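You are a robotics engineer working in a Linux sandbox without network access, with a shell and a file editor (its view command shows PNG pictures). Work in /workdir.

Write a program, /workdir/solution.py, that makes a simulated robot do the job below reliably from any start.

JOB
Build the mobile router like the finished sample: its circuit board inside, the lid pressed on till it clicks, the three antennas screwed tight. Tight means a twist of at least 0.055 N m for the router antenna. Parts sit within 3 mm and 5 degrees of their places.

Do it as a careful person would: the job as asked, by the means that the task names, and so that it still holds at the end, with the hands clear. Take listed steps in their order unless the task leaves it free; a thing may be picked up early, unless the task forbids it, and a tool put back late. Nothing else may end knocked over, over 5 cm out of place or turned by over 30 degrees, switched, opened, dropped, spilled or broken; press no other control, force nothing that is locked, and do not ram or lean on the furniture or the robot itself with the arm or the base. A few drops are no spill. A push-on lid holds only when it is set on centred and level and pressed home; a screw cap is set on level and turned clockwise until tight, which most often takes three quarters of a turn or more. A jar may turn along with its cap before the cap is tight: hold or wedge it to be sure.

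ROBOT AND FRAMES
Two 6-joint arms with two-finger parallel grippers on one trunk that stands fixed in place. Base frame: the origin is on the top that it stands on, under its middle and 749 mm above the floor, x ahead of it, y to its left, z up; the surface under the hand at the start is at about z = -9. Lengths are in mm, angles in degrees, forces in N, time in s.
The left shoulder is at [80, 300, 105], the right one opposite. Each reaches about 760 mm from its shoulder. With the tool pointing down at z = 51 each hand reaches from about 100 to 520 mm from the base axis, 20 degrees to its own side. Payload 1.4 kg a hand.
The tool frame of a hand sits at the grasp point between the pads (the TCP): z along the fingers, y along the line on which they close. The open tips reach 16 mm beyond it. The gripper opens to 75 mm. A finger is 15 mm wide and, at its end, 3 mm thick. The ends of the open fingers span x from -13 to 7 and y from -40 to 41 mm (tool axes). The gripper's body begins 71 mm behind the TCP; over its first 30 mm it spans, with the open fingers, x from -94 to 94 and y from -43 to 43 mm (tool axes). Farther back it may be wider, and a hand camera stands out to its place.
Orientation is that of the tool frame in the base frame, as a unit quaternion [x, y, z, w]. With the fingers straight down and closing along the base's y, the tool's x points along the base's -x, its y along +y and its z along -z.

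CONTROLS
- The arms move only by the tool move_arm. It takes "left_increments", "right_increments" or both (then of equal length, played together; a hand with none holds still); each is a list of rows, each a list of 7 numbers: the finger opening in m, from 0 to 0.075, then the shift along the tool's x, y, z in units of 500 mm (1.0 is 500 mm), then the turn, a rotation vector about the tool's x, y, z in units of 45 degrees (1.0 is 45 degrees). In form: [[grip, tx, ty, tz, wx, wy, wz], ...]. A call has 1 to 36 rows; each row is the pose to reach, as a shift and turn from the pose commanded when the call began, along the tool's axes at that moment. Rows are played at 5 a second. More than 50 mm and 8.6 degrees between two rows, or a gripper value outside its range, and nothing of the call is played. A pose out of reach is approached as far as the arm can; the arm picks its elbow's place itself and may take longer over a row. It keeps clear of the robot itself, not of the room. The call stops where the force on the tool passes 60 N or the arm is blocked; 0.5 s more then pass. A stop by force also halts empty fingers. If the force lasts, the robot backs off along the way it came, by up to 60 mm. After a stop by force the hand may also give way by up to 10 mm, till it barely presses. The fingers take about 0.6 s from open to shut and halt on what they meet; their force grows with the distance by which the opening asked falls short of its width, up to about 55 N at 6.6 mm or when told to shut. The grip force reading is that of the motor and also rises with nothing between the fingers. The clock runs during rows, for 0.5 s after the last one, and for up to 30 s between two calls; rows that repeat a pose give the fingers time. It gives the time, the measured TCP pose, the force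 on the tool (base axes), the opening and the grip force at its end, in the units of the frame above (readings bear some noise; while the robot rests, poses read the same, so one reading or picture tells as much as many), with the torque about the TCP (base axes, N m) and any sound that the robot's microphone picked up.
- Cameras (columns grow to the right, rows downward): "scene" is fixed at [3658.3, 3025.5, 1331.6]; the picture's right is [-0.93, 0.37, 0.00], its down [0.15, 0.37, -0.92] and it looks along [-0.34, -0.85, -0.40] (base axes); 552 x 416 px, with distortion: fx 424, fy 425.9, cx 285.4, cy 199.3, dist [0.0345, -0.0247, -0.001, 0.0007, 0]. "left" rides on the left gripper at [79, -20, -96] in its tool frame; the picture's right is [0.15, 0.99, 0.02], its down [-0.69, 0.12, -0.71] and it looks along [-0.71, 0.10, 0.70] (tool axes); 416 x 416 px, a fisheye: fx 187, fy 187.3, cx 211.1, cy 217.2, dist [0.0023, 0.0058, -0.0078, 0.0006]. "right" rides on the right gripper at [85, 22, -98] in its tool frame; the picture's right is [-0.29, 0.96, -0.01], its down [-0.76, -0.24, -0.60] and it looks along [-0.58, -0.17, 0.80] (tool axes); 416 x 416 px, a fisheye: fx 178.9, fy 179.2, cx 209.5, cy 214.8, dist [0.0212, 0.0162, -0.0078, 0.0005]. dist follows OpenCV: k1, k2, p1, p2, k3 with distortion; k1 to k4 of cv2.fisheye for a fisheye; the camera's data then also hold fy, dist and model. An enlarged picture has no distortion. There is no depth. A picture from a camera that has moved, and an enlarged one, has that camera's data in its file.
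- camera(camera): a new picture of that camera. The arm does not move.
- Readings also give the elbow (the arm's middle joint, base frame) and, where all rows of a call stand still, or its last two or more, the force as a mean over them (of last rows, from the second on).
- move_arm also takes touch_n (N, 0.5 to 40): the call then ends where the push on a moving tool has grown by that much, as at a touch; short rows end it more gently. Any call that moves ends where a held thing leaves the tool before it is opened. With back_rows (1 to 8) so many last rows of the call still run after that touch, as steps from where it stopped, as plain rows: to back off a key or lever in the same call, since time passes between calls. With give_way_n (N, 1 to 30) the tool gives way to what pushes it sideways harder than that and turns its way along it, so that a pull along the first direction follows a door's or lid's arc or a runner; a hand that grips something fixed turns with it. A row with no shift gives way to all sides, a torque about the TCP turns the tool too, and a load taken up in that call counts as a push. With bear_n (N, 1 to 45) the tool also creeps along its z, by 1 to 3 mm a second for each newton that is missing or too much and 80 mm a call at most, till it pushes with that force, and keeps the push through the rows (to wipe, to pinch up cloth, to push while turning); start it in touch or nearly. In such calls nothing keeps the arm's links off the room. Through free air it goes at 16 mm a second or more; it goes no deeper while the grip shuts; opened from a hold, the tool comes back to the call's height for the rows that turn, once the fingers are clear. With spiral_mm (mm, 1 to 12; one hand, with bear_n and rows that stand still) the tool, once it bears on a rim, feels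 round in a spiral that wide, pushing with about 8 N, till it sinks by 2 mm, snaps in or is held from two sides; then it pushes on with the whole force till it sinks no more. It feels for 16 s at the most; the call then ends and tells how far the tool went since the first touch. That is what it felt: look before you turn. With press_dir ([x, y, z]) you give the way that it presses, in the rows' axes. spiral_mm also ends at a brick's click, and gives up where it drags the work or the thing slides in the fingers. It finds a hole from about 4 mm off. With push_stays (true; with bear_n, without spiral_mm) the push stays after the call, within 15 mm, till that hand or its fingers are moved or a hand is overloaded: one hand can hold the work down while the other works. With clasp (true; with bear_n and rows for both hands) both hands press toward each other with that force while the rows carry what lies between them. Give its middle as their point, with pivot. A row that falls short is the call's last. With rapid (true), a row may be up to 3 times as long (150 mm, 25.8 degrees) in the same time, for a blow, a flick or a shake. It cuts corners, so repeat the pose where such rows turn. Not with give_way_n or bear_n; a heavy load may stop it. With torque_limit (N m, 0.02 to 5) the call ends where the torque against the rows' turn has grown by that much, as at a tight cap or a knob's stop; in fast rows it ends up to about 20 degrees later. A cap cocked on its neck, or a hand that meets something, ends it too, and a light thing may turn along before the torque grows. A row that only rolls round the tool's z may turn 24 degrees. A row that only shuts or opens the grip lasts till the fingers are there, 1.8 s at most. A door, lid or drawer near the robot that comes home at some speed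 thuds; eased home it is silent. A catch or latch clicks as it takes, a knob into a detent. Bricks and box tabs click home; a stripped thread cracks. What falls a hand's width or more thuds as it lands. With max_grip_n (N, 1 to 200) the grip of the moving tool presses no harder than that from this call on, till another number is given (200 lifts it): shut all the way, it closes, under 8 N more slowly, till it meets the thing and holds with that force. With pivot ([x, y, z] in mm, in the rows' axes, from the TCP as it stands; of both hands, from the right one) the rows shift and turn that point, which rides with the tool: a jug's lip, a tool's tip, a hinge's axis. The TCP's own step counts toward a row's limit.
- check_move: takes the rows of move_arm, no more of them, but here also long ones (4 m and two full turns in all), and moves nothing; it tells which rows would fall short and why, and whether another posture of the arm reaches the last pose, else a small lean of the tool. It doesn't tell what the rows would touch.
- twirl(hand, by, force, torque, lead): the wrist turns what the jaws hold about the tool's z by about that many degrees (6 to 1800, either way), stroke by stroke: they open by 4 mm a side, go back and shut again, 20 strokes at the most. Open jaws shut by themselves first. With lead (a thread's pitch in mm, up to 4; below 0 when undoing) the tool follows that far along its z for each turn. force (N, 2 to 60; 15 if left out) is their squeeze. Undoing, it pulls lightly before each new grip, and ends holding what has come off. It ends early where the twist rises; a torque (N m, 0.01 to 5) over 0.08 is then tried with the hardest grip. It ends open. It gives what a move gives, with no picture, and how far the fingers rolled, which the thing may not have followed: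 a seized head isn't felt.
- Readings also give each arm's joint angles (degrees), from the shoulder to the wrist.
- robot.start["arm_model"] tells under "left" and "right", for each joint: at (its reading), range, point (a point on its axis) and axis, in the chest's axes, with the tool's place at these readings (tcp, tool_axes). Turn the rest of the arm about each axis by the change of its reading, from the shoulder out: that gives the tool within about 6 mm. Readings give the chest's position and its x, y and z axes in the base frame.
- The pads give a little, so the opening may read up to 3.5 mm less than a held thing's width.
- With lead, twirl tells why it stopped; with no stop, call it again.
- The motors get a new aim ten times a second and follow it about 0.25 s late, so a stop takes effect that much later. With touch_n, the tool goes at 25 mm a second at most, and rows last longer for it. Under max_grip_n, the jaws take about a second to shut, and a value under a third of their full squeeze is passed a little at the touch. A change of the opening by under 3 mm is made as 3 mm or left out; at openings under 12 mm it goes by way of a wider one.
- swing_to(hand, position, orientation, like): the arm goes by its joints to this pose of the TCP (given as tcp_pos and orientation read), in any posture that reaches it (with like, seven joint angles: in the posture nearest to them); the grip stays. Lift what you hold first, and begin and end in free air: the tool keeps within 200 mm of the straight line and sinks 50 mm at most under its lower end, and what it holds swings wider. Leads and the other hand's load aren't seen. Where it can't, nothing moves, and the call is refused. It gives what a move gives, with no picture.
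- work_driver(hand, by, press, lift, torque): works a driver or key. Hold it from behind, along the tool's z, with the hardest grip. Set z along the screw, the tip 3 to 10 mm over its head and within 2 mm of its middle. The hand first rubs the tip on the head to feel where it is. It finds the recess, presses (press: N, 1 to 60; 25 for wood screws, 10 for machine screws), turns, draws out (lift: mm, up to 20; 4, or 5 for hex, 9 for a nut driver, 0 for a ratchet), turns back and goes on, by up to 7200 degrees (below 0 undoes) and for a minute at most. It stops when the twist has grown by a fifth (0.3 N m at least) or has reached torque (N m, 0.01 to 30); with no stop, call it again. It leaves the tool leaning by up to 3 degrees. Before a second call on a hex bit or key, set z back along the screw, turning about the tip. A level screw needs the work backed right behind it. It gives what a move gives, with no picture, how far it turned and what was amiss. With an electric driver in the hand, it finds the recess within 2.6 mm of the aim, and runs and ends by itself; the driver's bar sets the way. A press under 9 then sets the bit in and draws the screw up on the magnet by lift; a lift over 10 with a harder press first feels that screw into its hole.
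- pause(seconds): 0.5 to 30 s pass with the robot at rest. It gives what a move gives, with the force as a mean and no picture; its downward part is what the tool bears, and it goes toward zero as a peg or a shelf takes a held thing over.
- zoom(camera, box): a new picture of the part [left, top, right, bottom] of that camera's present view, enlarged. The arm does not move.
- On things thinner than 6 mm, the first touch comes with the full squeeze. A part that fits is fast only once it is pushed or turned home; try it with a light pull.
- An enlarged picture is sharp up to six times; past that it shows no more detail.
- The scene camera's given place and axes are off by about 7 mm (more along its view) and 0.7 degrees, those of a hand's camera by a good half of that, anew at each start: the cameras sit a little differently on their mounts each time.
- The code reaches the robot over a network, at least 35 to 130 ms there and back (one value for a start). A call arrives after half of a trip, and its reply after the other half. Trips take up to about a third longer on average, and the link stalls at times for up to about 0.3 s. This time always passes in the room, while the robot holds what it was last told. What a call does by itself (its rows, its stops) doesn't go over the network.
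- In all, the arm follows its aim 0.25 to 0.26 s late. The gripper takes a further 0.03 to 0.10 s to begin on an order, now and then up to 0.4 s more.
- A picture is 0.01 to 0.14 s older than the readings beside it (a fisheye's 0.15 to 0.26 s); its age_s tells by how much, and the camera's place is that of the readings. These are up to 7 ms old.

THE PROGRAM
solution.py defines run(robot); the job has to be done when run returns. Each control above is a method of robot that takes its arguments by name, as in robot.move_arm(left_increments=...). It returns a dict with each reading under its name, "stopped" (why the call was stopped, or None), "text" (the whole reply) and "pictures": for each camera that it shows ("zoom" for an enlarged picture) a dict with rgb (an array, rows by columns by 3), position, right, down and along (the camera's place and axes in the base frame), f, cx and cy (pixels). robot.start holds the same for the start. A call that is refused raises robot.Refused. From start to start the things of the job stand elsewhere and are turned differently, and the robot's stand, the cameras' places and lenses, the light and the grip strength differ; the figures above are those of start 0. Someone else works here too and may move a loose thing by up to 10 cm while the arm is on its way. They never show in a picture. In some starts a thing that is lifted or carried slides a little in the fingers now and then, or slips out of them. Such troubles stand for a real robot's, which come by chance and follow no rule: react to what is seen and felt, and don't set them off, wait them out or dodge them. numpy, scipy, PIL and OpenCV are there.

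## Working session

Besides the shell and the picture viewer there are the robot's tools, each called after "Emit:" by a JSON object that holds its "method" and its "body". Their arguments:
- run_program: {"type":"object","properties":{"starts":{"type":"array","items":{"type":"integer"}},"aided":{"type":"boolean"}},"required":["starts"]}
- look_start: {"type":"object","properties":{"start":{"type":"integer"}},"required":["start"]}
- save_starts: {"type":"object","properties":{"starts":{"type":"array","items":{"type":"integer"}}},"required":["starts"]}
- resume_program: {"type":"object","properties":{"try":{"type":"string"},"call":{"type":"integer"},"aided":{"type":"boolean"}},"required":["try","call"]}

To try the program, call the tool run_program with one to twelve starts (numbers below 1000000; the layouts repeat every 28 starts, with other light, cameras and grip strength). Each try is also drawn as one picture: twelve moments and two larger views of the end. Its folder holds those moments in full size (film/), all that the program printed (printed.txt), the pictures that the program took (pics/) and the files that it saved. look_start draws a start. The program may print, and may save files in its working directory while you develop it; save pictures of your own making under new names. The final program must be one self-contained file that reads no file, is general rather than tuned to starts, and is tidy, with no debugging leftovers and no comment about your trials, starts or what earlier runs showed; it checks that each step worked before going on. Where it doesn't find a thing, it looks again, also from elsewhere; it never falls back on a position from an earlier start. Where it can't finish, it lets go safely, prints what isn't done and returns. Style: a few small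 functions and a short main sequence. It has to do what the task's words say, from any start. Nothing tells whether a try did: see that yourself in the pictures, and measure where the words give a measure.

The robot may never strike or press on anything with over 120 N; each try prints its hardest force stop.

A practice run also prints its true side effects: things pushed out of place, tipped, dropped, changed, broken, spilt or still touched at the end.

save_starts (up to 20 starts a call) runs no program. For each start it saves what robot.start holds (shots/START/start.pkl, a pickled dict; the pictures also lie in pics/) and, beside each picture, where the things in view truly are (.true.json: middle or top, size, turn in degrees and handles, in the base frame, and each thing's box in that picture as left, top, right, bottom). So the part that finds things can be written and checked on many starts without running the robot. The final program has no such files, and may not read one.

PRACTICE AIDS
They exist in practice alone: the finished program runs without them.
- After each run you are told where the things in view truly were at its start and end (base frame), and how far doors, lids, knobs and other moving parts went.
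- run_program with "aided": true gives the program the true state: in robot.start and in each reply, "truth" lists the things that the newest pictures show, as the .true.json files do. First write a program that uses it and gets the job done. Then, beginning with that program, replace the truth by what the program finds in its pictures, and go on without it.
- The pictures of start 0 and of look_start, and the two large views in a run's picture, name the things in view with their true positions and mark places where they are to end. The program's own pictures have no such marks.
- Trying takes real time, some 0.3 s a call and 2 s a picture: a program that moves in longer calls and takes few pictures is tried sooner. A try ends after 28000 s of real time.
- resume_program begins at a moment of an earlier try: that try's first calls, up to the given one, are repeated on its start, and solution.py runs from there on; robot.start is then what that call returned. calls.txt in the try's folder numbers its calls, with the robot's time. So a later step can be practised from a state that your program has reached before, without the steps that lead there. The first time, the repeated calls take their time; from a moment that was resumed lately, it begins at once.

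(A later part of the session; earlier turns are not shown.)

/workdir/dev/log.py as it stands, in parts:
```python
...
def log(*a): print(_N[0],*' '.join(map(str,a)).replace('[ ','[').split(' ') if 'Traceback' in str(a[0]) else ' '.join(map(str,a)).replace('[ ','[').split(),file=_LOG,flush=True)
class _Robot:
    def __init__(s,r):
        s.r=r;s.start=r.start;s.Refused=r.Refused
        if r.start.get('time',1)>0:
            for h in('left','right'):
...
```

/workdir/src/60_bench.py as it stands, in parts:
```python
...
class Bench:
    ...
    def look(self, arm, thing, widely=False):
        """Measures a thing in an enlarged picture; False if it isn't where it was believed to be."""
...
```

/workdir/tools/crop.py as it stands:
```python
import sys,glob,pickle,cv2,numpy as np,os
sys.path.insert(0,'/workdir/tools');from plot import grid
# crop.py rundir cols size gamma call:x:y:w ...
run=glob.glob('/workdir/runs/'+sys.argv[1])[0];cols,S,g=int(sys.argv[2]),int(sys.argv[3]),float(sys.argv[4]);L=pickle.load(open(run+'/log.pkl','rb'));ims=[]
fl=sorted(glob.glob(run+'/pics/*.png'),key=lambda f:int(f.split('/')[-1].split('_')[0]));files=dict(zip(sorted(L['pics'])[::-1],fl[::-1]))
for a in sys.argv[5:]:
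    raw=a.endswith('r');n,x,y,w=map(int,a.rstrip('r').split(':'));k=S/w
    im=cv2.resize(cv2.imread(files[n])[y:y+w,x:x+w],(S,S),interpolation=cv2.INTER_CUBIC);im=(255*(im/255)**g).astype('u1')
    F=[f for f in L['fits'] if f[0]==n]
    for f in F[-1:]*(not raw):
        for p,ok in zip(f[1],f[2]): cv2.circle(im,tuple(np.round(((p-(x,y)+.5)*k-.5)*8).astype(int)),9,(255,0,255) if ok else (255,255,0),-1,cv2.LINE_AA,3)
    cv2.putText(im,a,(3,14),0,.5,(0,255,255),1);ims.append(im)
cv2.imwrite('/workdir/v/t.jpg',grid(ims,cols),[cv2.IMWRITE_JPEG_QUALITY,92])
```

```bash
cd /workdir; cat > tools/lg.sh <<'E'
# lg.sh run from to [pattern-to-drop]
awk -v a=$2 -v b=$3 '($1>=a && $1<=b) || $1+0==0' /workdir/runs/$1/log.txt | grep -v "${4:-look.*True}" | cut -c1-170
E
sh tools/lg.sh 029_start22 40 520 "look\|press \["
```

```text
47 >> insert_board []
47 >> pick ['board']
52 aligned 2 calls 1 [-0.2 0.6 -1.3 0.3 -0.1 0.1]
54 aligned 1 calls 1 [-0.4 0.8 -0.7 0.2 -0.2 0.1]
58 measure 0.95 [0.5 -0.2 0.2 -0. 0. 0.1]
58 >> lower_onto_studs ['left']
63 measure 0.72 [-0.1 -0.3 -1. 0.1 0. -0. ]
65 aligned 2.5 calls 1 [0.1 0.8 -1.3 0.4 -0.2 0.2]
66 measure 0.86 [0. -0.1 0.1 0.7 0.3 0.1]
68 aligned 0.5 calls 1 [0.2 -0.3 -0. 0.1 -0.1 -0.1]
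69 dip 10.7 [-0.9 2. -8.9] [-0.7, 0.4, 0.8]
71 measure 0.81 [-0.1 0.2 0.3 -1.4 -0.1 0.1]
76 measure 0.73 [-0.2 0.3 0.2 0.1 0. -0. ]
76 >> lay_lid_on []
76 >> pick ['lid']
82 aligned 2 calls 1 [0.7 0. -0.8 -0.2 -0.2 -0.1]
84 aligned 1 calls 1 [0.9 0.1 -0.6 -0.2 -0.1 -0.1]
88 measure 0.96 [0.1 0.4 -0.3 -0.1 -0.2 0. ]
88 >> lower_onto_studs ['right']
91 measure 0.99 [0.1 -0. -0.1 -0.1 -0.1 0.1]
97 aligned 2.5 calls 5 [0.3 0.5 0.8 0.2 -0.3 0.1]
98 measure 0.97 [-0. 0. 0.1 0. 0.1 0. ]
108 aligned 0.5 calls 9 [0.1 0.2 0.4 0.1 -0.1 0. ]
109 dip 11.1 [-0.3 -0.8 -6.3] [0.1, -0.3, 2.0]
115 aligned 2.5 calls 5 [0.1 0.3 1.3 0.2 -0.3 -0. ]
116 measure 0.98 [-0. -0. 0. 0. 0. 0.]
126 aligned 0.5 calls 9 [-0.3 -0.2 -0.4 0. -0. 0. ]
127 dip 10.3 [0.1 0.1 -3.8] [-0.2, -1.3, 1.4]
131 aligned 2.5 calls 3 [-0.5 -0.3 1.5 -0. 0. -0. ]
132 measure 0.99 [0. 0. -0. -0. -0. -0.]
138 aligned 0.5 calls 5 [0.2 -0. -0.8 0. 0.3 -0.1]
139 dip 9.9 [-0.3 -0. -3.9] [-0.2, -1.2, 1.2]
143 aligned 2.5 calls 3 [-0.5 0.1 0.9 0.1 0.2 -0.1]
144 measure 0.99 [-0. -0. -0. -0. 0. -0.]
158 aligned 0.5 calls 13 [-0.2 0.2 -0.1 0.1 -0.2 -0.1]
159 dip 10.6 [-0.8 -0.2 -5.7] [-0.5, -0.9, 0.5]
165 aligned 2.5 calls 5 [0.2 0.2 1.2 0.1 -0.2 -0.1]
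166 measure 0.97 [0. -0. -0. -0. -0. -0.]
176 aligned 0.5 calls 9 [-0. -0.2 -0. 0.2 -0. 0. ]
177 dip 10.7 [-1. -0.7 -6.6] [-1.0, -1.8, 1.2]
210 aligned 2.5 calls 32 [-0.3 0.7 -2. 0. 0.1 0.1]
211 measure 0.99 [-0. 0. 0. 0. 0.1 0. ]
215 aligned 0.5 calls 3 [-0.2 0.3 1.3 0.1 -0.1 -0. ]
216 dip 12.0 [-0.9 -0.5 -7.3] [-0.6, -1.3, 2.0]
216 TROUBLE the lid does not go onto the studs
216 >> recover []
222 >> put_aside ['right']
222 >> set_down ['right']
224 measure 1.00 [0. 0. -0. 0.1 0. 0. ]
229 >> lay_lid_on []
229 >> pick ['lid']
250 aligned 2 calls 15 [0.1 0.6 1.3 0. -0.1 -0. ]
254 aligned 1 calls 3 [-1. -0.1 -1.5 0.2 -0.2 -0. ]
258 measure 0.98 [-0.1 -0. -0. 0. -0. -0.1]
258 >> lower_onto_studs ['left']
261 measure 0.98 [0. -0.1 -0.2 -0.5 0. -0. ]
263 aligned 2.5 calls 1 [0.3 -0.1 -0.1 -0.2 0. -0. ]
264 measure 0.98 [0. 0. -0. 0.1 0. 0. ]
272 surprise [-0.06 3.91 -0.04 -0. 0.03 0.1 ]
274 surprise [-1.6 3.19 0.01 0.03 0.09 -0.14]
284 aligned 0.5 calls 19 [0.8 0.3 0.5 -1.9 -0.2 0. ]
285 dip 11.3 [-1. 1.4 -3.2] [-3.7, 2.6, 4.5]
287 aligned 2.5 calls 1 [0.4 1.2 -0.4 -0.2 0. -0.2]
288 measure 0.99 [0. -0. 0. 0.1 -0. -0. ]
300 surprise [-1. 3.54 -0.04 0.01 0.08 -0.09]
304 aligned 0.5 calls 15 [-0.2 0. -0.6 -2.2 0.1 -0. ]
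305 dip 10.1 [0.1 0.7 -3.2] [-1.5, 0.3, 3.7]
307 aligned 2.5 calls 1 [1.1 -0.3 -0.8 -0.3 0.1 -0.2]
308 measure 0.96 [-0.1 0. 0.2 0.3 -0.1 0. ]
316 aligned 0.5 calls 7 [0.5 -0.4 0.9 -0.8 0.2 0.2]
317 dip 11.6 [-1. 0.5 -4.2] [-4.4, 1.5, 5.8]
319 aligned 2.5 calls 1 [0.4 0.2 -0.5 -0.1 -0.1 -0. ]
320 measure 0.97 [0. 0. -0. 0. 0. -0.]
326 aligned 0.5 calls 5 [-0.2 -0.3 -1.5 0.1 0. 0.1]
327 dip 9.3 [-0.2 0.4 -1.6] [-3.4, 2.5, 4.7]
335 aligned 2.5 calls 7 [-0.4 -0.5 -1.2 -1.1 0.3 0. ]
336 measure 0.98 [0. 0. -0.1 -0.2 0. 0. ]
348 aligned 0.5 calls 11 [-0.2 -0. -0.1 -0.9 0.2 0.1]
349 dip 10.6 [-0.2 1.1 -4.2] [-1.1, 0.4, 3.1]
351 aligned 2.5 calls 1 [0.4 0.2 -0. -0.2 0.2 0. ]
352 measure 0.99 [0. -0. -0. -0.2 0. -0. ]
356 surprise [5.4 -7.55 1.51 0. -0.01 -0.15]
376 aligned 0.5 calls 23 [-0.3 -0. 1.4 0.8 1.9 0.1]
377 dip 12.1 [0.6 0.1 -3.3] [-3.3, 1.8, 5.0]
377 TROUBLE the lid does not go onto the studs
377 >> recover []
383 >> put_aside ['left']
383 >> set_down ['left']
385 measure 1.00 [1.1 -0. -2.3 0.2 -4.4 0. ]
390 >> lay_lid_on []
390 >> pick ['lid']
396 aligned 2 calls 3 [-1.2 0. -1.2 0.4 -0.2 -0. ]
400 aligned 1 calls 3 [-0.4 1. -0.1 0.1 -0. 0. ]
404 measure 0.97 [-0.2 0.8 -0.2 -0.1 0. 0. ]
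404 >> lower_onto_studs ['left']
407 measure 0.98 [-0.4 -0.1 -6.1 -0.3 -1.9 0. ]
411 aligned 2.5 calls 3 [-0. 1.5 -0.2 0.1 0. 0.1]
412 measure 0.99 [0. -0. -0. -0.1 -0. -0. ]
420 aligned 0.5 calls 7 [0.5 -0.2 -1. -0.4 0.4 0.4]
421 dip 9.7 [-1.7 1.6 -7.2] [-1.3, 0.9, 0.8]
423 measure 0.97 [-0.1 0. 0.1 0.1 0. -0. ]
426 >> press_lid []
429 aligned 2 calls 1 [-0.6 -0.6 0.1 -0.1 0.3 0. ]
437 move_arm 403.7 ['heard: snap']
439 >> make_room_to_screw []
439 >> set_antenna []
439 >> pull_antenna ['left']
443 aligned 2 calls 1 [1.2 -0.5 -0.9 0.2 0. 0.1]
447 aligned 1 calls 3 [0.6 -0.3 -0.1 0.3 0.1 0. ]
450 >> lower_onto_studs ['left']
453 measure 0.45 [-0. 0.3 -0.2 0.2 0. -2. ]
455 aligned 2.5 calls 1 [-0.4 -0.1 1.2 0.4 -0.2 -0.3]
456 measure 0.45 [-0.1 -0.1 0.3 0.1 -0.1 -2. ]
462 aligned 0.5 calls 5 [0.3 -0.3 -0.1 -0.2 -0. 0.4]
463 dip 10.6 [-0.8 0.9 -7.2] [-1.1, 0.2, 0.7]
465 measure 0.39 [0.6 0.4 0.2 0.4 -0.7 -0. ]
466 measure 0.42 [-0.1 -0.6 3.4 1.4 -1.7 -5.8]
490 aligned 2.5 calls 23 [1.8 2.4 -1.1 0.2 -0.5 -0. ]
491 measure 0.24 [0.8 0.2 0.4 0.5 -0.9 -2.1]
492 measure 0.23 [0.9 -1.8 2.2 -0.2 -1.9 -0.2]
492 TROUBLE the antenna sits askew in the fingers
492 >> recover []
495 >> set_antenna []
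495 >> lower_onto_studs ['left']
498 TROUBLE the shell is not where it was
498 >> recover []
```

```bash
cd /workdir && python3 tools/show.py 029_start22 4 .85 90 108 126 260 270 272 274 284 420 453 456 465; sh tools/lg.sh 029_start22 258 305 xxx; for s in 5 16 23; do grep -h "dip\|>> lay\|>> set_a\|heard" runs/029_start$s/log.txt | tr '\n' ';'; echo; done
```

```text
258 measure 0.98 [-0.1 -0. -0. 0. -0. -0.1]
258 >> lower_onto_studs ['left']
260 look l shell True 0.88/129 [276 78 18] d [-0.4 0.3 -0. ]
261 measure 0.98 [0. -0.1 -0.2 -0.5 0. -0. ]
263 look l shell False 0.94/20 [276 78 18] d [0. 0. 0.]
263 aligned 2.5 calls 1 [0.3 -0.1 -0.1 -0.2 0. -0. ]
264 measure 0.98 [0. 0. -0. 0.1 0. 0. ]
266 look l shell True 0.98/47 [276 77 18] d [0.2 -0.8 -0.1]
268 look l shell True 0.90/34 [275 77 18] d [-0.5 0.5 0. ]
270 look l shell True 0.55/21 [275 78 18] d [0. 0.2 0. ]
272 surprise [-0.06 3.91 -0.04 -0. 0.03 0.1 ]
272 look l shell True 0.83/40 [277 74 18] d [1.2 -3.6 -0.1]
274 surprise [-1.6 3.19 0.01 0.03 0.09 -0.14]
274 look l shell True 0.98/47 [279 72 18] d [2.4 -2.4 0.1]
276 look l shell False 0.00/0 [279 72 18] d [0. 0. 0.]
278 look l shell False 0.42/16 [279 72 18] d [0. 0. 0.]
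280 look l shell False 1.00/19 [279 72 18] d [0. 0. 0.]
282 look l shell False 1.00/19 [279 72 18] d [0. 0. 0.]
284 look l shell False 0.00/0 [279 72 18] d [0. 0. 0.]
284 aligned 0.5 calls 19 [0.8 0.3 0.5 -1.9 -0.2 0. ]
285 dip 11.3 [-1. 1.4 -3.2] [-3.7, 2.6, 4.5]
287 look l shell False 1.00/19 [279 72 18] d [0. 0. 0.]
287 aligned 2.5 calls 1 [0.4 1.2 -0.4 -0.2 0. -0.2]
288 measure 0.99 [0. -0. 0. 0.1 -0. -0. ]
290 look l shell False 1.00/19 [279 72 18] d [0. 0. 0.]
292 look l shell True 1.00/30 [280 70 18] d [1.2 -1.6 0.1]
294 look l shell True 0.98/48 [281 70 18] d [0.2 -0.2 0. ]
296 look l shell True 0.98/47 [281 69 18] d [0.4 -0.3 0. ]
298 look l shell True 0.98/47 [281 69 18] d [0.2 -0.7 0. ]
300 surprise [-1. 3.54 -0.04 0.01 0.08 -0.09]
300 look l shell True 0.98/46 [283 66 18] d [1.9 -2.9 0.1]
302 look l shell False 1.00/19 [283 66 18] d [0. 0. 0.]
304 look l shell False 1.00/19 [283 66 18] d [0. 0. 0.]
304 aligned 0.5 calls 15 [-0.2 0. -0.6 -2.2 0.1 -0. ]
305 dip 10.1 [0.1 0.7 -3.2] [-1.5, 0.3, 3.7]
76 dip 11.7 [-1.6 1.9 -11.9] [-2.5, 2.3, 0.8];91 dip 10.6 [-0.9 1.4 -10.3] [-1.5, 1.6, 0.6];105 dip 11.2 [-1.4 1.6 -11.3] [-2.0, 2.6, 0.7];112 >> lay_lid_on [];171 dip 12.1 [-2.1 1.5 -9.8] [-1.2, 1.7, 1.4];189 move_arm 195.6 ['heard: snap'];191 >> set_antenna [];232 dip 11.6 [-1.6 1. -8.8] [-1.3, 1.6, 0.9];
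97 dip 10.6 [-1.2 -2.2 -9.1] [-0.7, -1.0, 1.6];104 >> lay_lid_on [];172 dip 11.8 [-1.1 2.5 -10.3] [-1.5, 6.4, -0.6];191 move_arm 218.8 ['heard: snap'];224 >> set_antenna [];249 dip 11.2 [-0.1 0.7 -6.5] [0.0, 1.5, 0.9];257 dip 10.4 [-1.3 1.1 -7.9] [-1.4, 4.2, -1.2];
115 dip 9.8 [-0.5 -0.5 -5.3] [-0.9, -0.6, 1.4];131 dip 11.1 [-1.3 -0.3 -6.5] [-1.7, -1.5, 1.1];153 dip 10.4 [-1. -0.8 -6.4] [-2.2, -1.9, 0.9];160 >> lay_lid_on [];191 dip 10.3 [-1.3 -1. -6.5] [-2.3, -1.6, 1.8];203 move_arm 200.2 ['heard: snap'];226 >> set_antenna [];258 dip 10.9 [-1.1 1.7 -8.4] [-1.0, 1.6, 0.6];
```

View /workdir/v/t.jpg

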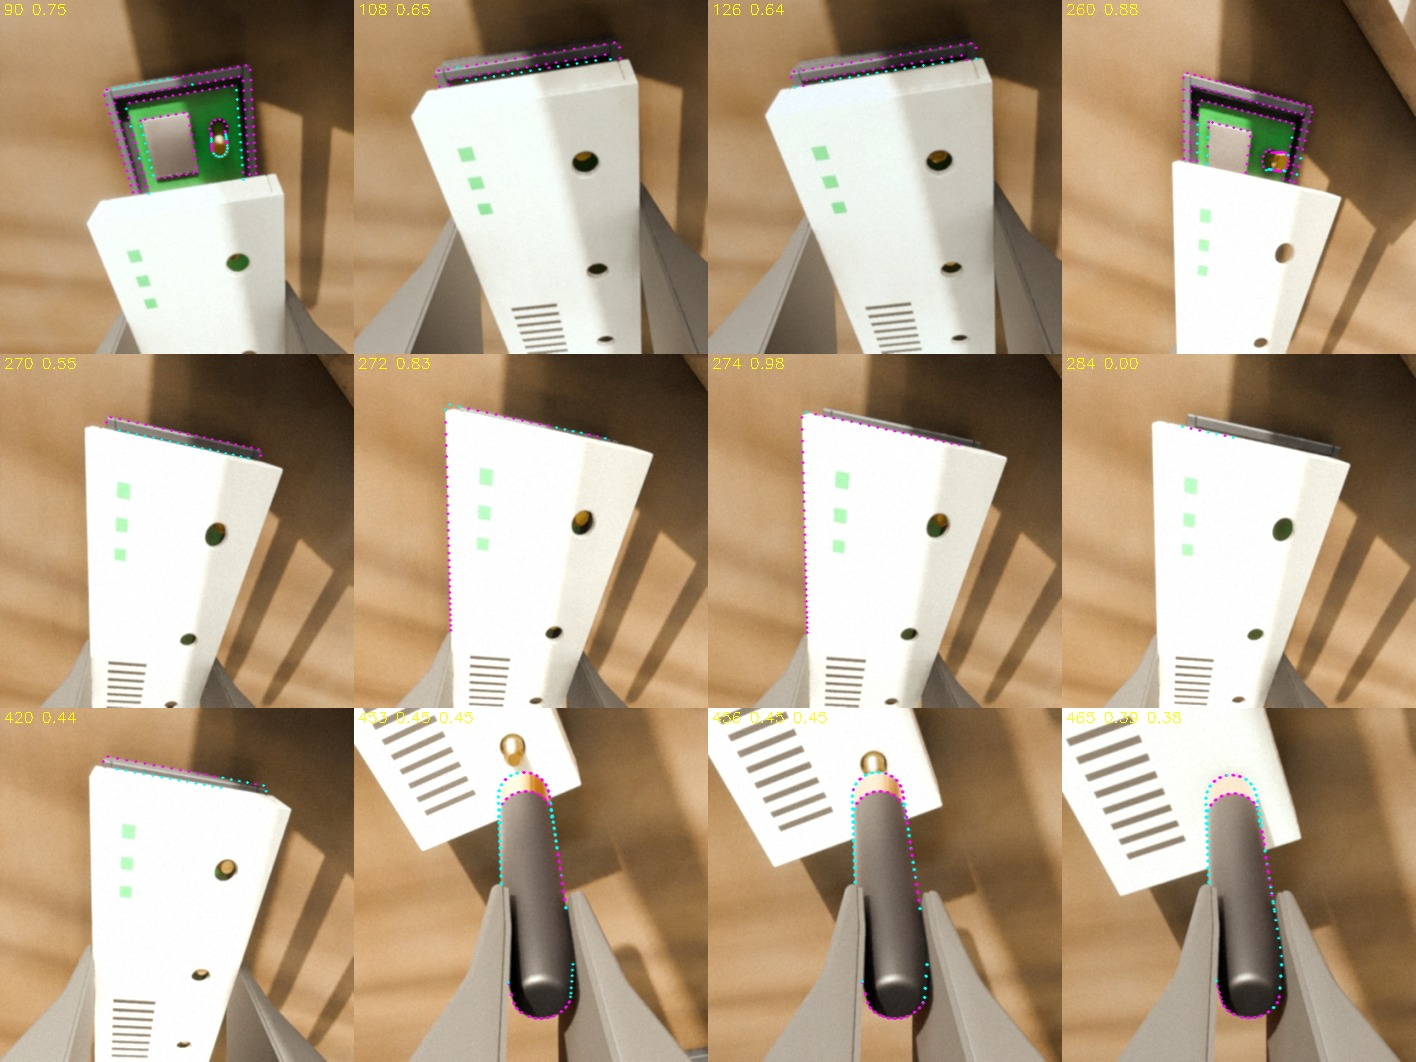

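```bash
cd /workdir && for s in 5 16 23; do grep -A12 ">> pull" runs/029_start$s/log.txt >/dev/null; awk '/>> pull/{f=1} f&&/measure/' runs/029_start$s/log.txt | tr '\n' ';'; echo; done; python3 tools/crop.py 029_start22 3 460 1 456:140:40:130 456:150:250:130 465:140:40:130 456:140:40:130r 456:150:250:130r 465:140:40:130r
```

```text
208 measure 0.91 [0.1 -0.3 -0.2 0.1 0.1 -0.1];217 measure 0.88 [-0. -0. -0.1 0. -0. -0. ];234 measure 0.92 [-0. 0.4 -0.1 0.4 0.1 -0. ];
237 measure 0.77 [0.5 0.7 -0.5 0.6 0.2 -2.2];242 measure 0.71 [-0.1 -0.1 -0.1 -0.1 0.2 -0. ];252 measure 0.70 [0.1 -0.1 -0.3 -0.3 0.2 -1.9];259 measure 0.81 [0.6 0.2 -0.2 0.1 -0.4 -1.9];
240 measure 0.90 [0. -0.3 -0.7 -0.1 -0.4 -0.1];243 measure 0.89 [0. -0. -0.1 0.1 -0.1 -0. ];260 measure 0.90 [0. 0. 0.1 -0.1 -0. -0.1];
```

View /workdir/v/t.jpg

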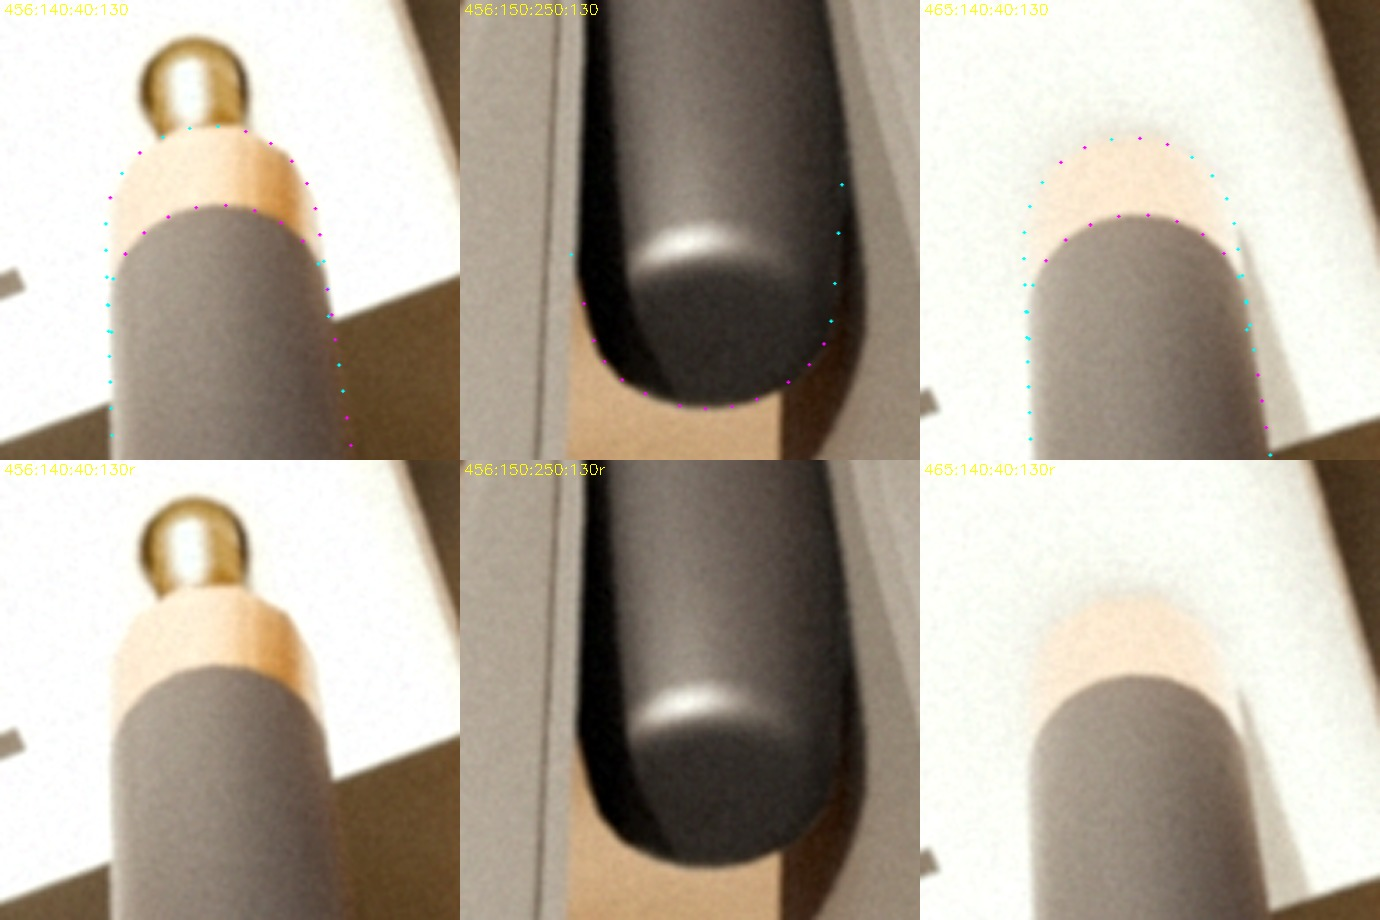

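```bash
cd /workdir && wc -l src/*.py && cat src/00*.py 2>/dev/null; cat src/10_geometry.py src/20_shapes.py
```

```text
  133 src/10_geometry.py
  105 src/20_shapes.py
  136 src/30_fitting.py
   57 src/40_belief.py
  160 src/50_arm.py
  157 src/60_bench.py
  117 src/70_moving.py
  167 src/80_handling.py
  102 src/90_job.py
  119 src/92_antennas.py
   84 src/95_main.py
 1337 total
"""Builds the mobile router: board into the shell, lid pressed on, three antennas screwed tight.

Parts are found by fitting outline models to the hand cameras' pictures. The same fits calibrate
the arms, whose readings are off by several degrees. Lengths are in mm, angles in degrees.
"""
import functools
import itertools
from collections import namedtuple

import cv2
import numpy as np
from numpy.linalg import inv, norm, solve
from scipy.linalg import block_diag
from scipy.spatial import ConvexHull
from scipy.spatial.transform import Rotation


class Trouble(Exception):
    """A step did not work."""


# ---------------------------------------------------------------- poses (4 x 4 matrices)

def pose(rotation=np.eye(3), position=(0, 0, 0)):
    matrix = np.eye(4)
    matrix[:3, :3], matrix[:3, 3] = rotation, position
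    return matrix


def shift(x=0., y=0., z=0.):
    return pose(position=(x, y, z))


def turn(axis, angle):
    i, j = {"x": (1, 2), "y": (2, 0), "z": (0, 1)}[axis]
    matrix, cos, sin = np.eye(4), np.cos(np.radians(angle)), np.sin(np.radians(angle))
    matrix[i, i], matrix[i, j], matrix[j, i], matrix[j, j] = cos, -sin, sin, cos
    return matrix


def from_twist(vector):
    return pose(cv2.Rodrigues(np.radians(np.array(vector[3:], float)))[0], vector[:3])


def twist(matrix):
    """Shift and rotation vector of a pose."""
    return np.r_[matrix[:3, 3], Rotation.from_matrix(matrix[:3, :3]).as_rotvec(degrees=True)]


def apply(matrix, points):
    return np.asarray(points, float) @ matrix[:3, :3].T + matrix[:3, 3]


def unit(vectors):
    return vectors / (norm(vectors, axis=-1, keepdims=True) + 1e-12)


def heading(vector):
    return np.degrees(np.arctan2(vector[1], vector[0]))


def tilt(matrix):
    return np.degrees(np.arccos(np.clip(matrix[2, 2], -1, 1)))


def flat(x, y, z, yaw):
    return shift(x, y, z) @ turn("z", yaw)


def rigid(matrix):
    """A pose without the scale that it may carry."""
    return pose(unit(matrix[:3, :3]), matrix[:3, 3])


def derivative(function, x, indices=None):
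    """Numerical Jacobian; columns other than indices stay zero."""
    base, steps = function(x), np.eye(len(x)) * 1e-3
    columns = np.zeros((len(base), len(x)))
    for i in range(len(x)) if indices is None else indices:
        columns[:, i] = (function(x + steps[i]) - base) / 1e-3
    return columns


DOWN = turn("y", 180)


# ---------------------------------------------------------------- arm kinematics
# Joints: swing, shoulder, elbow, wrist pitch, wrist lean, roll.

SHOULDER = {"left": np.array([60., 300, 105]), "right": np.array([60., -300, 105])}
JOINT_MIN = np.array([-140, -80, 22, -85, -85, -114])
JOINT_MAX = np.array([140, 110, 165, 86, 85, 114])
FRICTION = np.array([.54, 1.02, .94, .65, .68, .6])  # how far a moving joint trails its command
BIAS = np.array([0, -.16, -.12, -.07, 0, 0])
BACKLASH = np.array([.18, .07, .03, .08, .1, .06])
STIFFNESS = np.array([1.45, 1.45, 1.45, .17, .17, .17])  # N m a degree
IDLE_TWIST = .09  # N m that a freely rolling wrist seems to meet
ROW_UNITS = np.array([500, 500, 500, 45, 45, 45])
TIPS = shift(z=16)


def forward(side, q):
    chain = pose(position=SHOULDER[side]) @ turn("z", q[0]) @ shift(20) @ turn("y", q[1])
    chain = chain @ shift(z=264) @ turn("y", q[2]) @ shift(-60, 0, 245) @ turn("y", q[3])
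    return chain @ shift(z=74) @ turn("x", q[4]) @ turn("z", q[5]) @ shift(44, 0, 166.2)


def inverse(side, tool):
    wrist = apply(tool, [-44, 0, -166.2]) - SHOULDER[side]
    swing = heading(wrist)
    r = DOWN @ turn("z", -swing) @ tool
    pitch, roll = 180 + heading((r[2, 2], r[0, 2])), heading((r[1, 1], r[1, 0]))
    out, _, up = apply(turn("z", -swing), wrist) - apply(turn("y", pitch), [0, 0, 74]) - [20, 0, 0]
    span, upper, fore = np.hypot(out, up), 264, np.hypot(60, 245)
    cosines = [(span**2 + upper**2 - fore**2) / (2 * upper * span),
               (span**2 - upper**2 - fore**2) / (2 * upper * fore)]
    rise, bend = np.degrees(np.arccos(np.clip(cosines, -1, 1)))
    shoulder, elbow = heading((up, out)) - rise, bend + heading((245, 60))
    return np.array([swing, shoulder, elbow, pitch - shoulder - elbow, -np.degrees(np.arcsin(r[1, 2])), roll])


def friction(start, end):
    return FRICTION * ((end - start) / .15).clip(-1, 1)


def gravity_load(side, q):
    """Rough torque (N m) that the arm's own weight puts on each joint."""
    upper, fore, wrist = np.radians(np.cumsum(q[1:4]))
    hand = apply(turn("z", -q[0]) @ shift(*-SHOULDER[side]) @ forward(side, q), [-30, 0, -120])
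    elbow, forearm = 264 * np.sin(upper), 245 * np.sin(fore) - 60 * np.cos(fore)
    beyond = 1.2 * (hand[0] - 20 - elbow - forearm)
    moments = [0, beyond + 2.2 * forearm + 3.4 * elbow, beyond + 2.2 * forearm, beyond, -1.2 * hand[1] * np.cos(wrist), 0]
    return 9.81e-3 * np.array(moments)


# ---------------------------------------------------------------- outline models

class Shape:
    """Points on a solid's edges, and its convex pieces, which hide what lies behind them."""

    def __init__(self, edges=(), hulls=()):
        self.edges = np.reshape(edges, (-1, 5, 3))  # point, direction, two face normals, colour key
        self.hulls = list(hulls)

    def __add__(self, other):
        return Shape(np.r_[self.edges, other.edges], self.hulls + other.hulls)

    def moved(self, matrix):
        edges = self.edges.copy()
        edges[:, 0], edges[:, 1:4] = apply(matrix, edges[:, 0]), unit(edges[:, 1:4] @ matrix[:3, :3].T)
        hulls = [planes @ inv(matrix) for planes in self.hulls]
        return Shape(edges, [planes / norm(planes[:, :3], axis=1, keepdims=True) for planes in hulls])


def joined(shapes):
    return sum(shapes, Shape())


def rectangle(x, y, length, width, z):
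    return np.array([[x + a * length / 2, y + b * width / 2, z] for a, b in ((-1, -1), (1, -1), (1, 1), (-1, 1))])


def loft(rings, key, hole=False, solid=True, gap=3.):
    """The solid (or the hole) between stacked polygons, with an edge point every gap mm."""
    rings = np.array(rings, float)
    following = np.roll(rings, -1, 1)
    sides = unit(np.cross(following[:-1] - rings[:-1], rings[1:] - rings[:-1])) * (-1 if hole else 1)
    top = np.broadcast_to([0., 0, 1], rings[:1].shape)
    faces = np.r_[-top, sides, top]
    segments = [(rings[i, j], following[i, j], faces[i, j], faces[i + 1, j]) for i, j in np.ndindex(rings.shape[:2])]
    segments += [(rings[i, j], rings[i + 1, j], sides[i, j - 1], sides[i, j]) for i, j in np.ndindex(sides.shape[:2])
                 if rings[i + 1, j, 2] - rings[i, j, 2] > gap]
    edges = []
    for a, b, first, second in segments:
        count = max(1, int(norm(b - a) / gap))
        edges += [(a + (b - a) * (k + .5) / count, unit(b - a), first, second, key) for k in range(count)]
    if hole or not solid:
        return Shape(edges)
    return Shape(edges, [np.unique(ConvexHull(rings.reshape(-1, 3)).equations.round(4), axis=0)])


def box(x, y, length, width, low, high, key, **options):
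    return loft([rectangle(x, y, length, width, z) for z in (low, high)], key, **options)


def mark(x, y, length, width, z, key, **options):
    return box(x, y, length, width, z, z + .01, key, solid=False, **options)


def rod(x, y, profile, key, corners=16, **options):
    angles = np.arange(corners) * 2 * np.pi / corners
    rings = [np.c_[x + radius * np.cos(angles), y + radius * np.sin(angles), [z] * corners] for radius, z in profile]
    return loft(rings, key, **options)


# Colour keys: weights on log RGB that come out higher inside an edge than outside it.
LIGHT, GREEN, GREY = np.array([.2, .35, .45]), np.array([-1., 1, 0]), np.array([-1, .3, .7])
BRASS, WOOD, BLACK = np.array([.8, .5, -1]), np.array([.3, .4, .3]), np.array([-1.2, 0, .7])

STUDS = [(-42, 14), (0, 14), (42, 14)]
SOCKETS = [(-45, 0), (0, 0), (45, 0)]
SHELL = mark(0, 0, 124, 58, 12, GREY + .3 * LIGHT) + mark(0, 0, 118.2, 52, 12, -LIGHT)
PINS = joined(rod(x, y, [(3, 6), (3, 37.2), (2, 39)], BRASS) for x, y in STUDS)
BOARD = joined([box(0, 0, 112, 46, 0, 1.8, GREEN), box(0, -8, 28, 22, 1.8, 17, .5 * LIGHT - .7 * GREEN),
                box(-39, -8, 22, 20, 1.8, 5.5, -GREEN)]
               + [rod(x, y, [(4, 0), (4, 1.8)], GREEN, 12, hole=True) for x, y in STUDS]
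               + [box(x, y, 9, 7, 1.8, 3.3, (.2, -1, 0)) for x in (28.6, 43.6) for y in (-2.5, -14.5)])
LID = joined([box(0, 0, 124, 58, 0, 18, LIGHT)]
             + [rod(x, y, [(4, 16), (4, 18)], LIGHT, 12, hole=True) for x, y in STUDS]
             + [mark(15 + 5 * i, -12, 2, 18, 18, -LIGHT, gap=6) for i in range(8)]
             + [mark(x, -18, 4, 4, 18, (-1, .3, 0), gap=2) for x in (-50, -41, -32)])
HOLDER = box(0, 0, 130, 40, 0, 24, WOOD)
ANTENNA = joined([rod(0, 0, [(6.97, 0), (6.97, 11)], BRASS, 24),
                  rod(0, 0, [(6.97, 11), (6.97, 70.6), (5.5, 81), (4.7, 82)], BLACK, 24)])


def finger(sign):
    sections = (-40, 7, -53, 2.5, 19.6), (-11.5, 7, -28.8, .75, 7.7), (0, 6.8, -18.5, 0, 5.7), (16, 6.9, -4, -.1, 2.9)
    shape = loft([rectangle((front + back) / 2, sign * (inner + outer) / 2, front - back, outer - inner, z)
                  for z, front, back, inner, outer in sections], (-1, 0, .9), gap=1.5)
    return Shape(shape.edges[shape.edges[:, 0, 2] > -39.9], shape.hulls)


FINGERS = {sign: finger(sign) for sign in (-1, 1)}


def fingers(opening):
    return joined(shape.moved(shift(y=sign * opening / 2)) for sign, shape in FINGERS.items())


def antennas(places, z):
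    return joined(ANTENNA.moved(shift(x, y, z)) for x, y in places)


LYING = shift(-41, 0, 7) @ turn("y", 90)  # an antenna that has fallen over
PALM = box(-55, 0, 80, 120, -140, -62, LIGHT)
BOARD_SEAT, LID_SEAT, ANTENNA_SEAT, SOCKET_SEAT, STUD_TOP = 6, 12, 30, 4, 39
SAMPLE = LID.moved(shift(z=LID_SEAT)) + antennas(STUDS, ANTENNA_SEAT)
```

```bash
cd /workdir && cat src/30_fitting.py src/40_belief.py
```

```text
# ---------------------------------------------------------------- fitting outlines to pictures

Fit = namedtuple("Fit", "pose score points covariance")


def project(picture, points):
    """Pixels of points given in the camera's frame."""
    focal, centre = np.array([picture["f"], picture.get("fy", picture["f"])]), (picture["cx"], picture["cy"])
    if picture.get("model") != "fisheye":
        return centre + focal * points[..., :2] / points[..., 2:].clip(1)
    radius = norm(points[..., :2], axis=-1, keepdims=True) + 1e-9
    angle = np.arctan2(radius, points[..., 2:]).clip(0, 1.4)
    return centre + focal * points[..., :2] / radius * angle * np.polyval([*picture["dist"][::-1], 1], angle**2)


def in_frame(picture, pixels):
    if picture.get("model") == "fisheye":
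        return norm(pixels - 207.5, axis=-1) < 200
    return (abs(pixels - 207.5) < 203).all(-1)


def sample(image, pixels):
    pixels = pixels.astype("f4")
    return cv2.remap(image, pixels[..., 0], pixels[..., 1], cv2.INTER_LINEAR, borderMode=cv2.BORDER_REPLICATE)


def hidden(points, eye, hulls):
    result = np.zeros(len(points), bool)
    for planes in hulls:
        rate = (eye - points) @ planes[:, :3].T + 1e-9
        crossing = -(points @ planes[:, :3].T + planes[:, 3] + .25) / rate
        result |= np.where(rate < 0, crossing, 0).max(1).clip(0) < np.where(rate > 0, crossing, 1).min(1)
    return result


class Outline:
    """What one picture should show of a shape at a given pose in the camera's frame."""

    def __init__(self, picture, shape, at, blockers=()):
        self.picture, self.at = picture, at
        eye, edges = inv(at)[:3, 3], shape.edges
        facing = np.einsum("nij,nj->ni", edges[:, 2:4], eye - edges[:, 0])
        edges = edges[facing.prod(1) < 0]
        points = apply(at, edges[:, 0])
        covered = hidden(edges[:, 0], eye, shape.hulls) | hidden(points, np.zeros(3), blockers)
        self.edges = edges[in_frame(picture, project(picture, points)) & ~covered]
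        self.share = len(self.edges) / max(len(edges), 1)
        self.pixels = project(picture, apply(at, self.edges[:, 0]))
        self.along = unit(self.flow(self.edges[:, 1]))
        self.outward = self.along[:, ::-1] * [1, -1]
        self.outward *= np.sign((self.flow(self.edges[:, 2] + self.edges[:, 3]) * self.outward).sum(1))[:, None]
        motions = [*np.eye(3), *(np.cross(np.radians(axis), self.edges[:, 0]) for axis in np.eye(3))]
        self.jacobian = np.stack([(self.flow(motion) * self.outward).sum(1) for motion in motions], 1)

    def flow(self, motion):
        return (project(self.picture, apply(self.at, self.edges[:, 0] + .01 * motion)) - self.pixels) * 100

    def profiles(self, reach):
        """Keyed contrast and plain sharpness across each edge point, out to reach pixels either way."""
        line = self.pixels[:, None] + np.arange(-reach - 2, reach + 3)[:, None] * self.outward[:, None]
        colour = np.mean([sample(self.picture["soft"], line + k * self.along[:, None]) for k in (-1, 0, 1)], 0)
        keyed = (np.log(colour + 12) * self.edges[:, None, 4]).sum(2)
        return keyed[:, :-4] - keyed[:, 4:], norm(colour[:, 1:-3] - colour[:, 3:-1], axis=2)

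    def offsets(self, reach):
        """How far out the picture has each edge point, and how clear it is (0 to 1)."""
        contrast, sharpness = self.profiles(reach + 1)
        before, here, after = sharpness[:, :-2], sharpness[:, 1:-1], sharpness[:, 2:]
        contrast = np.where((here >= before) & (here > after), contrast[:, 1:-1], 0).clip(0)
        steps = np.arange(-reach, reach + 1)
        best = np.arange(len(here)), ((contrast * here)**.33 * np.exp(-.5 * (steps / reach)**2)).argmax(1)
        fraction = (before - after)[best] / ((before - 2 * here + after)[best] - 1e-9)
        return steps[best[1]] + fraction.clip(-1, 1) / 2, ((contrast[best] - .04) / .1).clip(0, 1)


def sweep(picture, shape, at, spans, blockers=()):
    """The best pose on a grid that spans so much either way in each of the six freedoms."""
    outline = Outline(picture, shape, at, blockers)
    if len(outline.edges) < 12:
        return at
    axes = [np.linspace(-span, span, 2 * int(span / step) + 1) if span >= step else [0]
            for span, step in zip(spans, (1.5, 1.5, 4, 3, 3, 2))]
    grid = np.stack(np.meshgrid(*axes), -1).reshape(-1, 6)
    moves = grid @ outline.jacobian[::2].T
    reach = int(abs(moves).max()) + 2
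    width = 2 * int(abs(outline.jacobian[:, :2]).mean() * 1.5) + 3
    contrast = outline.profiles(reach)[0][::2].clip(0, .25)
    contrast = cv2.blur(cv2.dilate(contrast, np.ones((1, width))), (width, 1))
    scores = contrast[np.arange(len(contrast)), (moves + reach + .5).astype(int)].sum(1)
    return at @ from_twist(grid[scores.argmax()])


def fit(picture, shape, at, doubt, blockers=(), reaches=(10, 8, 6, 4, 3, 2, 2)):
    """Draws a shape onto the picture's edges; doubt is how far off it may be in each freedom."""
    start, prior = at, np.diag(1 / np.square(doubt))
    for reach in reaches:
        outline = Outline(picture, shape, at, blockers)
        if len(outline.edges) < 12:
            return Fit(start, 0., 0, inv(prior))
        (offsets, clarity), jacobian, step = outline.offsets(reach), outline.jacobian, np.zeros(6)
        pull = prior @ twist(inv(at) @ start)
        for spread in reach * np.array([.44, .44, .22, .22, .22, .22]):
            weight = clarity / (1 + ((offsets - jacobian @ step) / spread)**2)**2 / (8 * spread**2)
            information = jacobian.T @ (jacobian * weight[:, None]) + prior
            step = solve(information, jacobian.T @ (weight * offsets) + pull)
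        at = at @ from_twist(step)
    matched = clarity * (abs(offsets - jacobian @ step) < 1.2)
    return Fit(at, matched.mean(), matched.sum(), inv(information))


def rectangles(picture, camera, face, count=3):
    """The likeliest places (x, y, yaw) of a level rectangle: face is its length, width, height and key."""
    (length, width, height, key), cell = face, 3.
    x, y = np.mgrid[-60:690:cell, -570:570:cell]
    pixels = project(picture, apply(inv(camera), np.stack([x, y, np.full(x.shape, height)], -1)))
    keyed = cv2.GaussianBlur(np.log(sample(picture["soft"], pixels) + 12) @ np.float32(key), (0, 0), 1.1)
    slope = np.stack(np.gradient(keyed), -1) * in_frame(picture, pixels)[..., None]
    yaws, scores = np.arange(0, 180, 7.5), []
    for yaw in yaws:
        sides = []
        for quarter, (out, along) in enumerate([(length, width), (width, length)] * 2):
            axes = turn("z", yaw + 90 * quarter)[:2, :2].astype("f4")
            edge = (slope @ -axes[:, 0]).clip(-.02, .08)
            probes = [axes @ (out / 2, along * share) / cell for share in np.linspace(-.42, .42, int(along / 12))]
            sides.append(sum(np.roll(edge, -probe.round().astype(int), (0, 1)) for probe in probes) / len(probes))
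        scores.append(np.mean(sides, 0) + .5 * np.min(sides, 0))
    best = np.max(scores, 0) * (np.hypot(x - camera[0, 3], y - camera[1, 3]) < 400) * (x > 20)
    places = []
    for _ in range(count):
        peak = np.unravel_index(best.argmax(), best.shape)
        if best[peak] > .03:
            places.append((x[peak], y[peak], yaws[np.argmax([score[peak] for score in scores])]))
        best[np.hypot(x - x[peak], y - y[peak]) < 35] = 0
    return places


# ---------------------------------------------------------------- what is known, and how well

class Belief:
    """A Kalman filter over the arms' errors, the parts' places and size, and the table's height."""

    def __init__(self):
        self.x, self.covariance = np.zeros(0), np.zeros((0, 0))
        self.scale, self.table = self.add([1, -4.5], [.04, 4])

    def add(self, means, doubts):
        self.x = np.r_[self.x, means]
        self.covariance = block_diag(self.covariance, np.diag(np.square(doubts)))
        return np.arange(len(self.x) - len(means), len(self.x))

    def loosen(self, indices, doubts):
        self.covariance[indices, indices] += np.square(doubts)

    def forget(self, indices, means, doubts):
        self.x[indices] = means
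        self.covariance[indices] = self.covariance[:, indices] = 0
        self.loosen(indices, doubts)

    def fade(self, indices, share, doubt):
        """Keeps only a share of what was known about errors that wander within doubt."""
        self.x[indices] *= share
        self.covariance[indices] *= share
        self.covariance[:, indices] *= share
        self.loosen(indices, doubt * np.sqrt(1 - share**2))

    def doubt(self, predict):
        """How far off a predicted pose may be in each of its freedoms."""
        back = inv(predict(self.x))
        jacobian = derivative(lambda x: twist(back @ predict(x)), self.x)
        return np.sqrt(np.diag(jacobian @ self.covariance @ jacobian.T))

    def update(self, predict, found, limit=40):
        """Takes in a fitted pose, unless it is too great a surprise."""
        back, x = inv(found.pose), self.x
        depth = np.r_[.004 * back[:3, 3], 0, 0, 0]
        noise = found.covariance / 2 + np.outer(depth, depth) + np.diag(np.square([.1, .1, .15, .2, .2, .12]))
        for _ in range(3):
            jacobian = derivative(lambda state: twist(back @ predict(state)), x)
            surprise = jacobian @ (x - self.x) - twist(back @ predict(x))
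            weight = inv(jacobian @ self.covariance @ jacobian.T + noise)
            gain = self.covariance @ jacobian.T @ weight
            x = self.x + gain @ surprise
        if surprise @ weight @ surprise > limit:
            return False
        kept = np.eye(len(x)) - gain @ jacobian
        self.x, self.covariance = x, kept @ self.covariance @ kept.T + gain @ noise @ gain.T
        return True

    def sized(self, x=None):
        """The matrix that takes a part's model to its real size."""
        return pose(np.eye(3) * (self.x if x is None else x)[self.scale])
```

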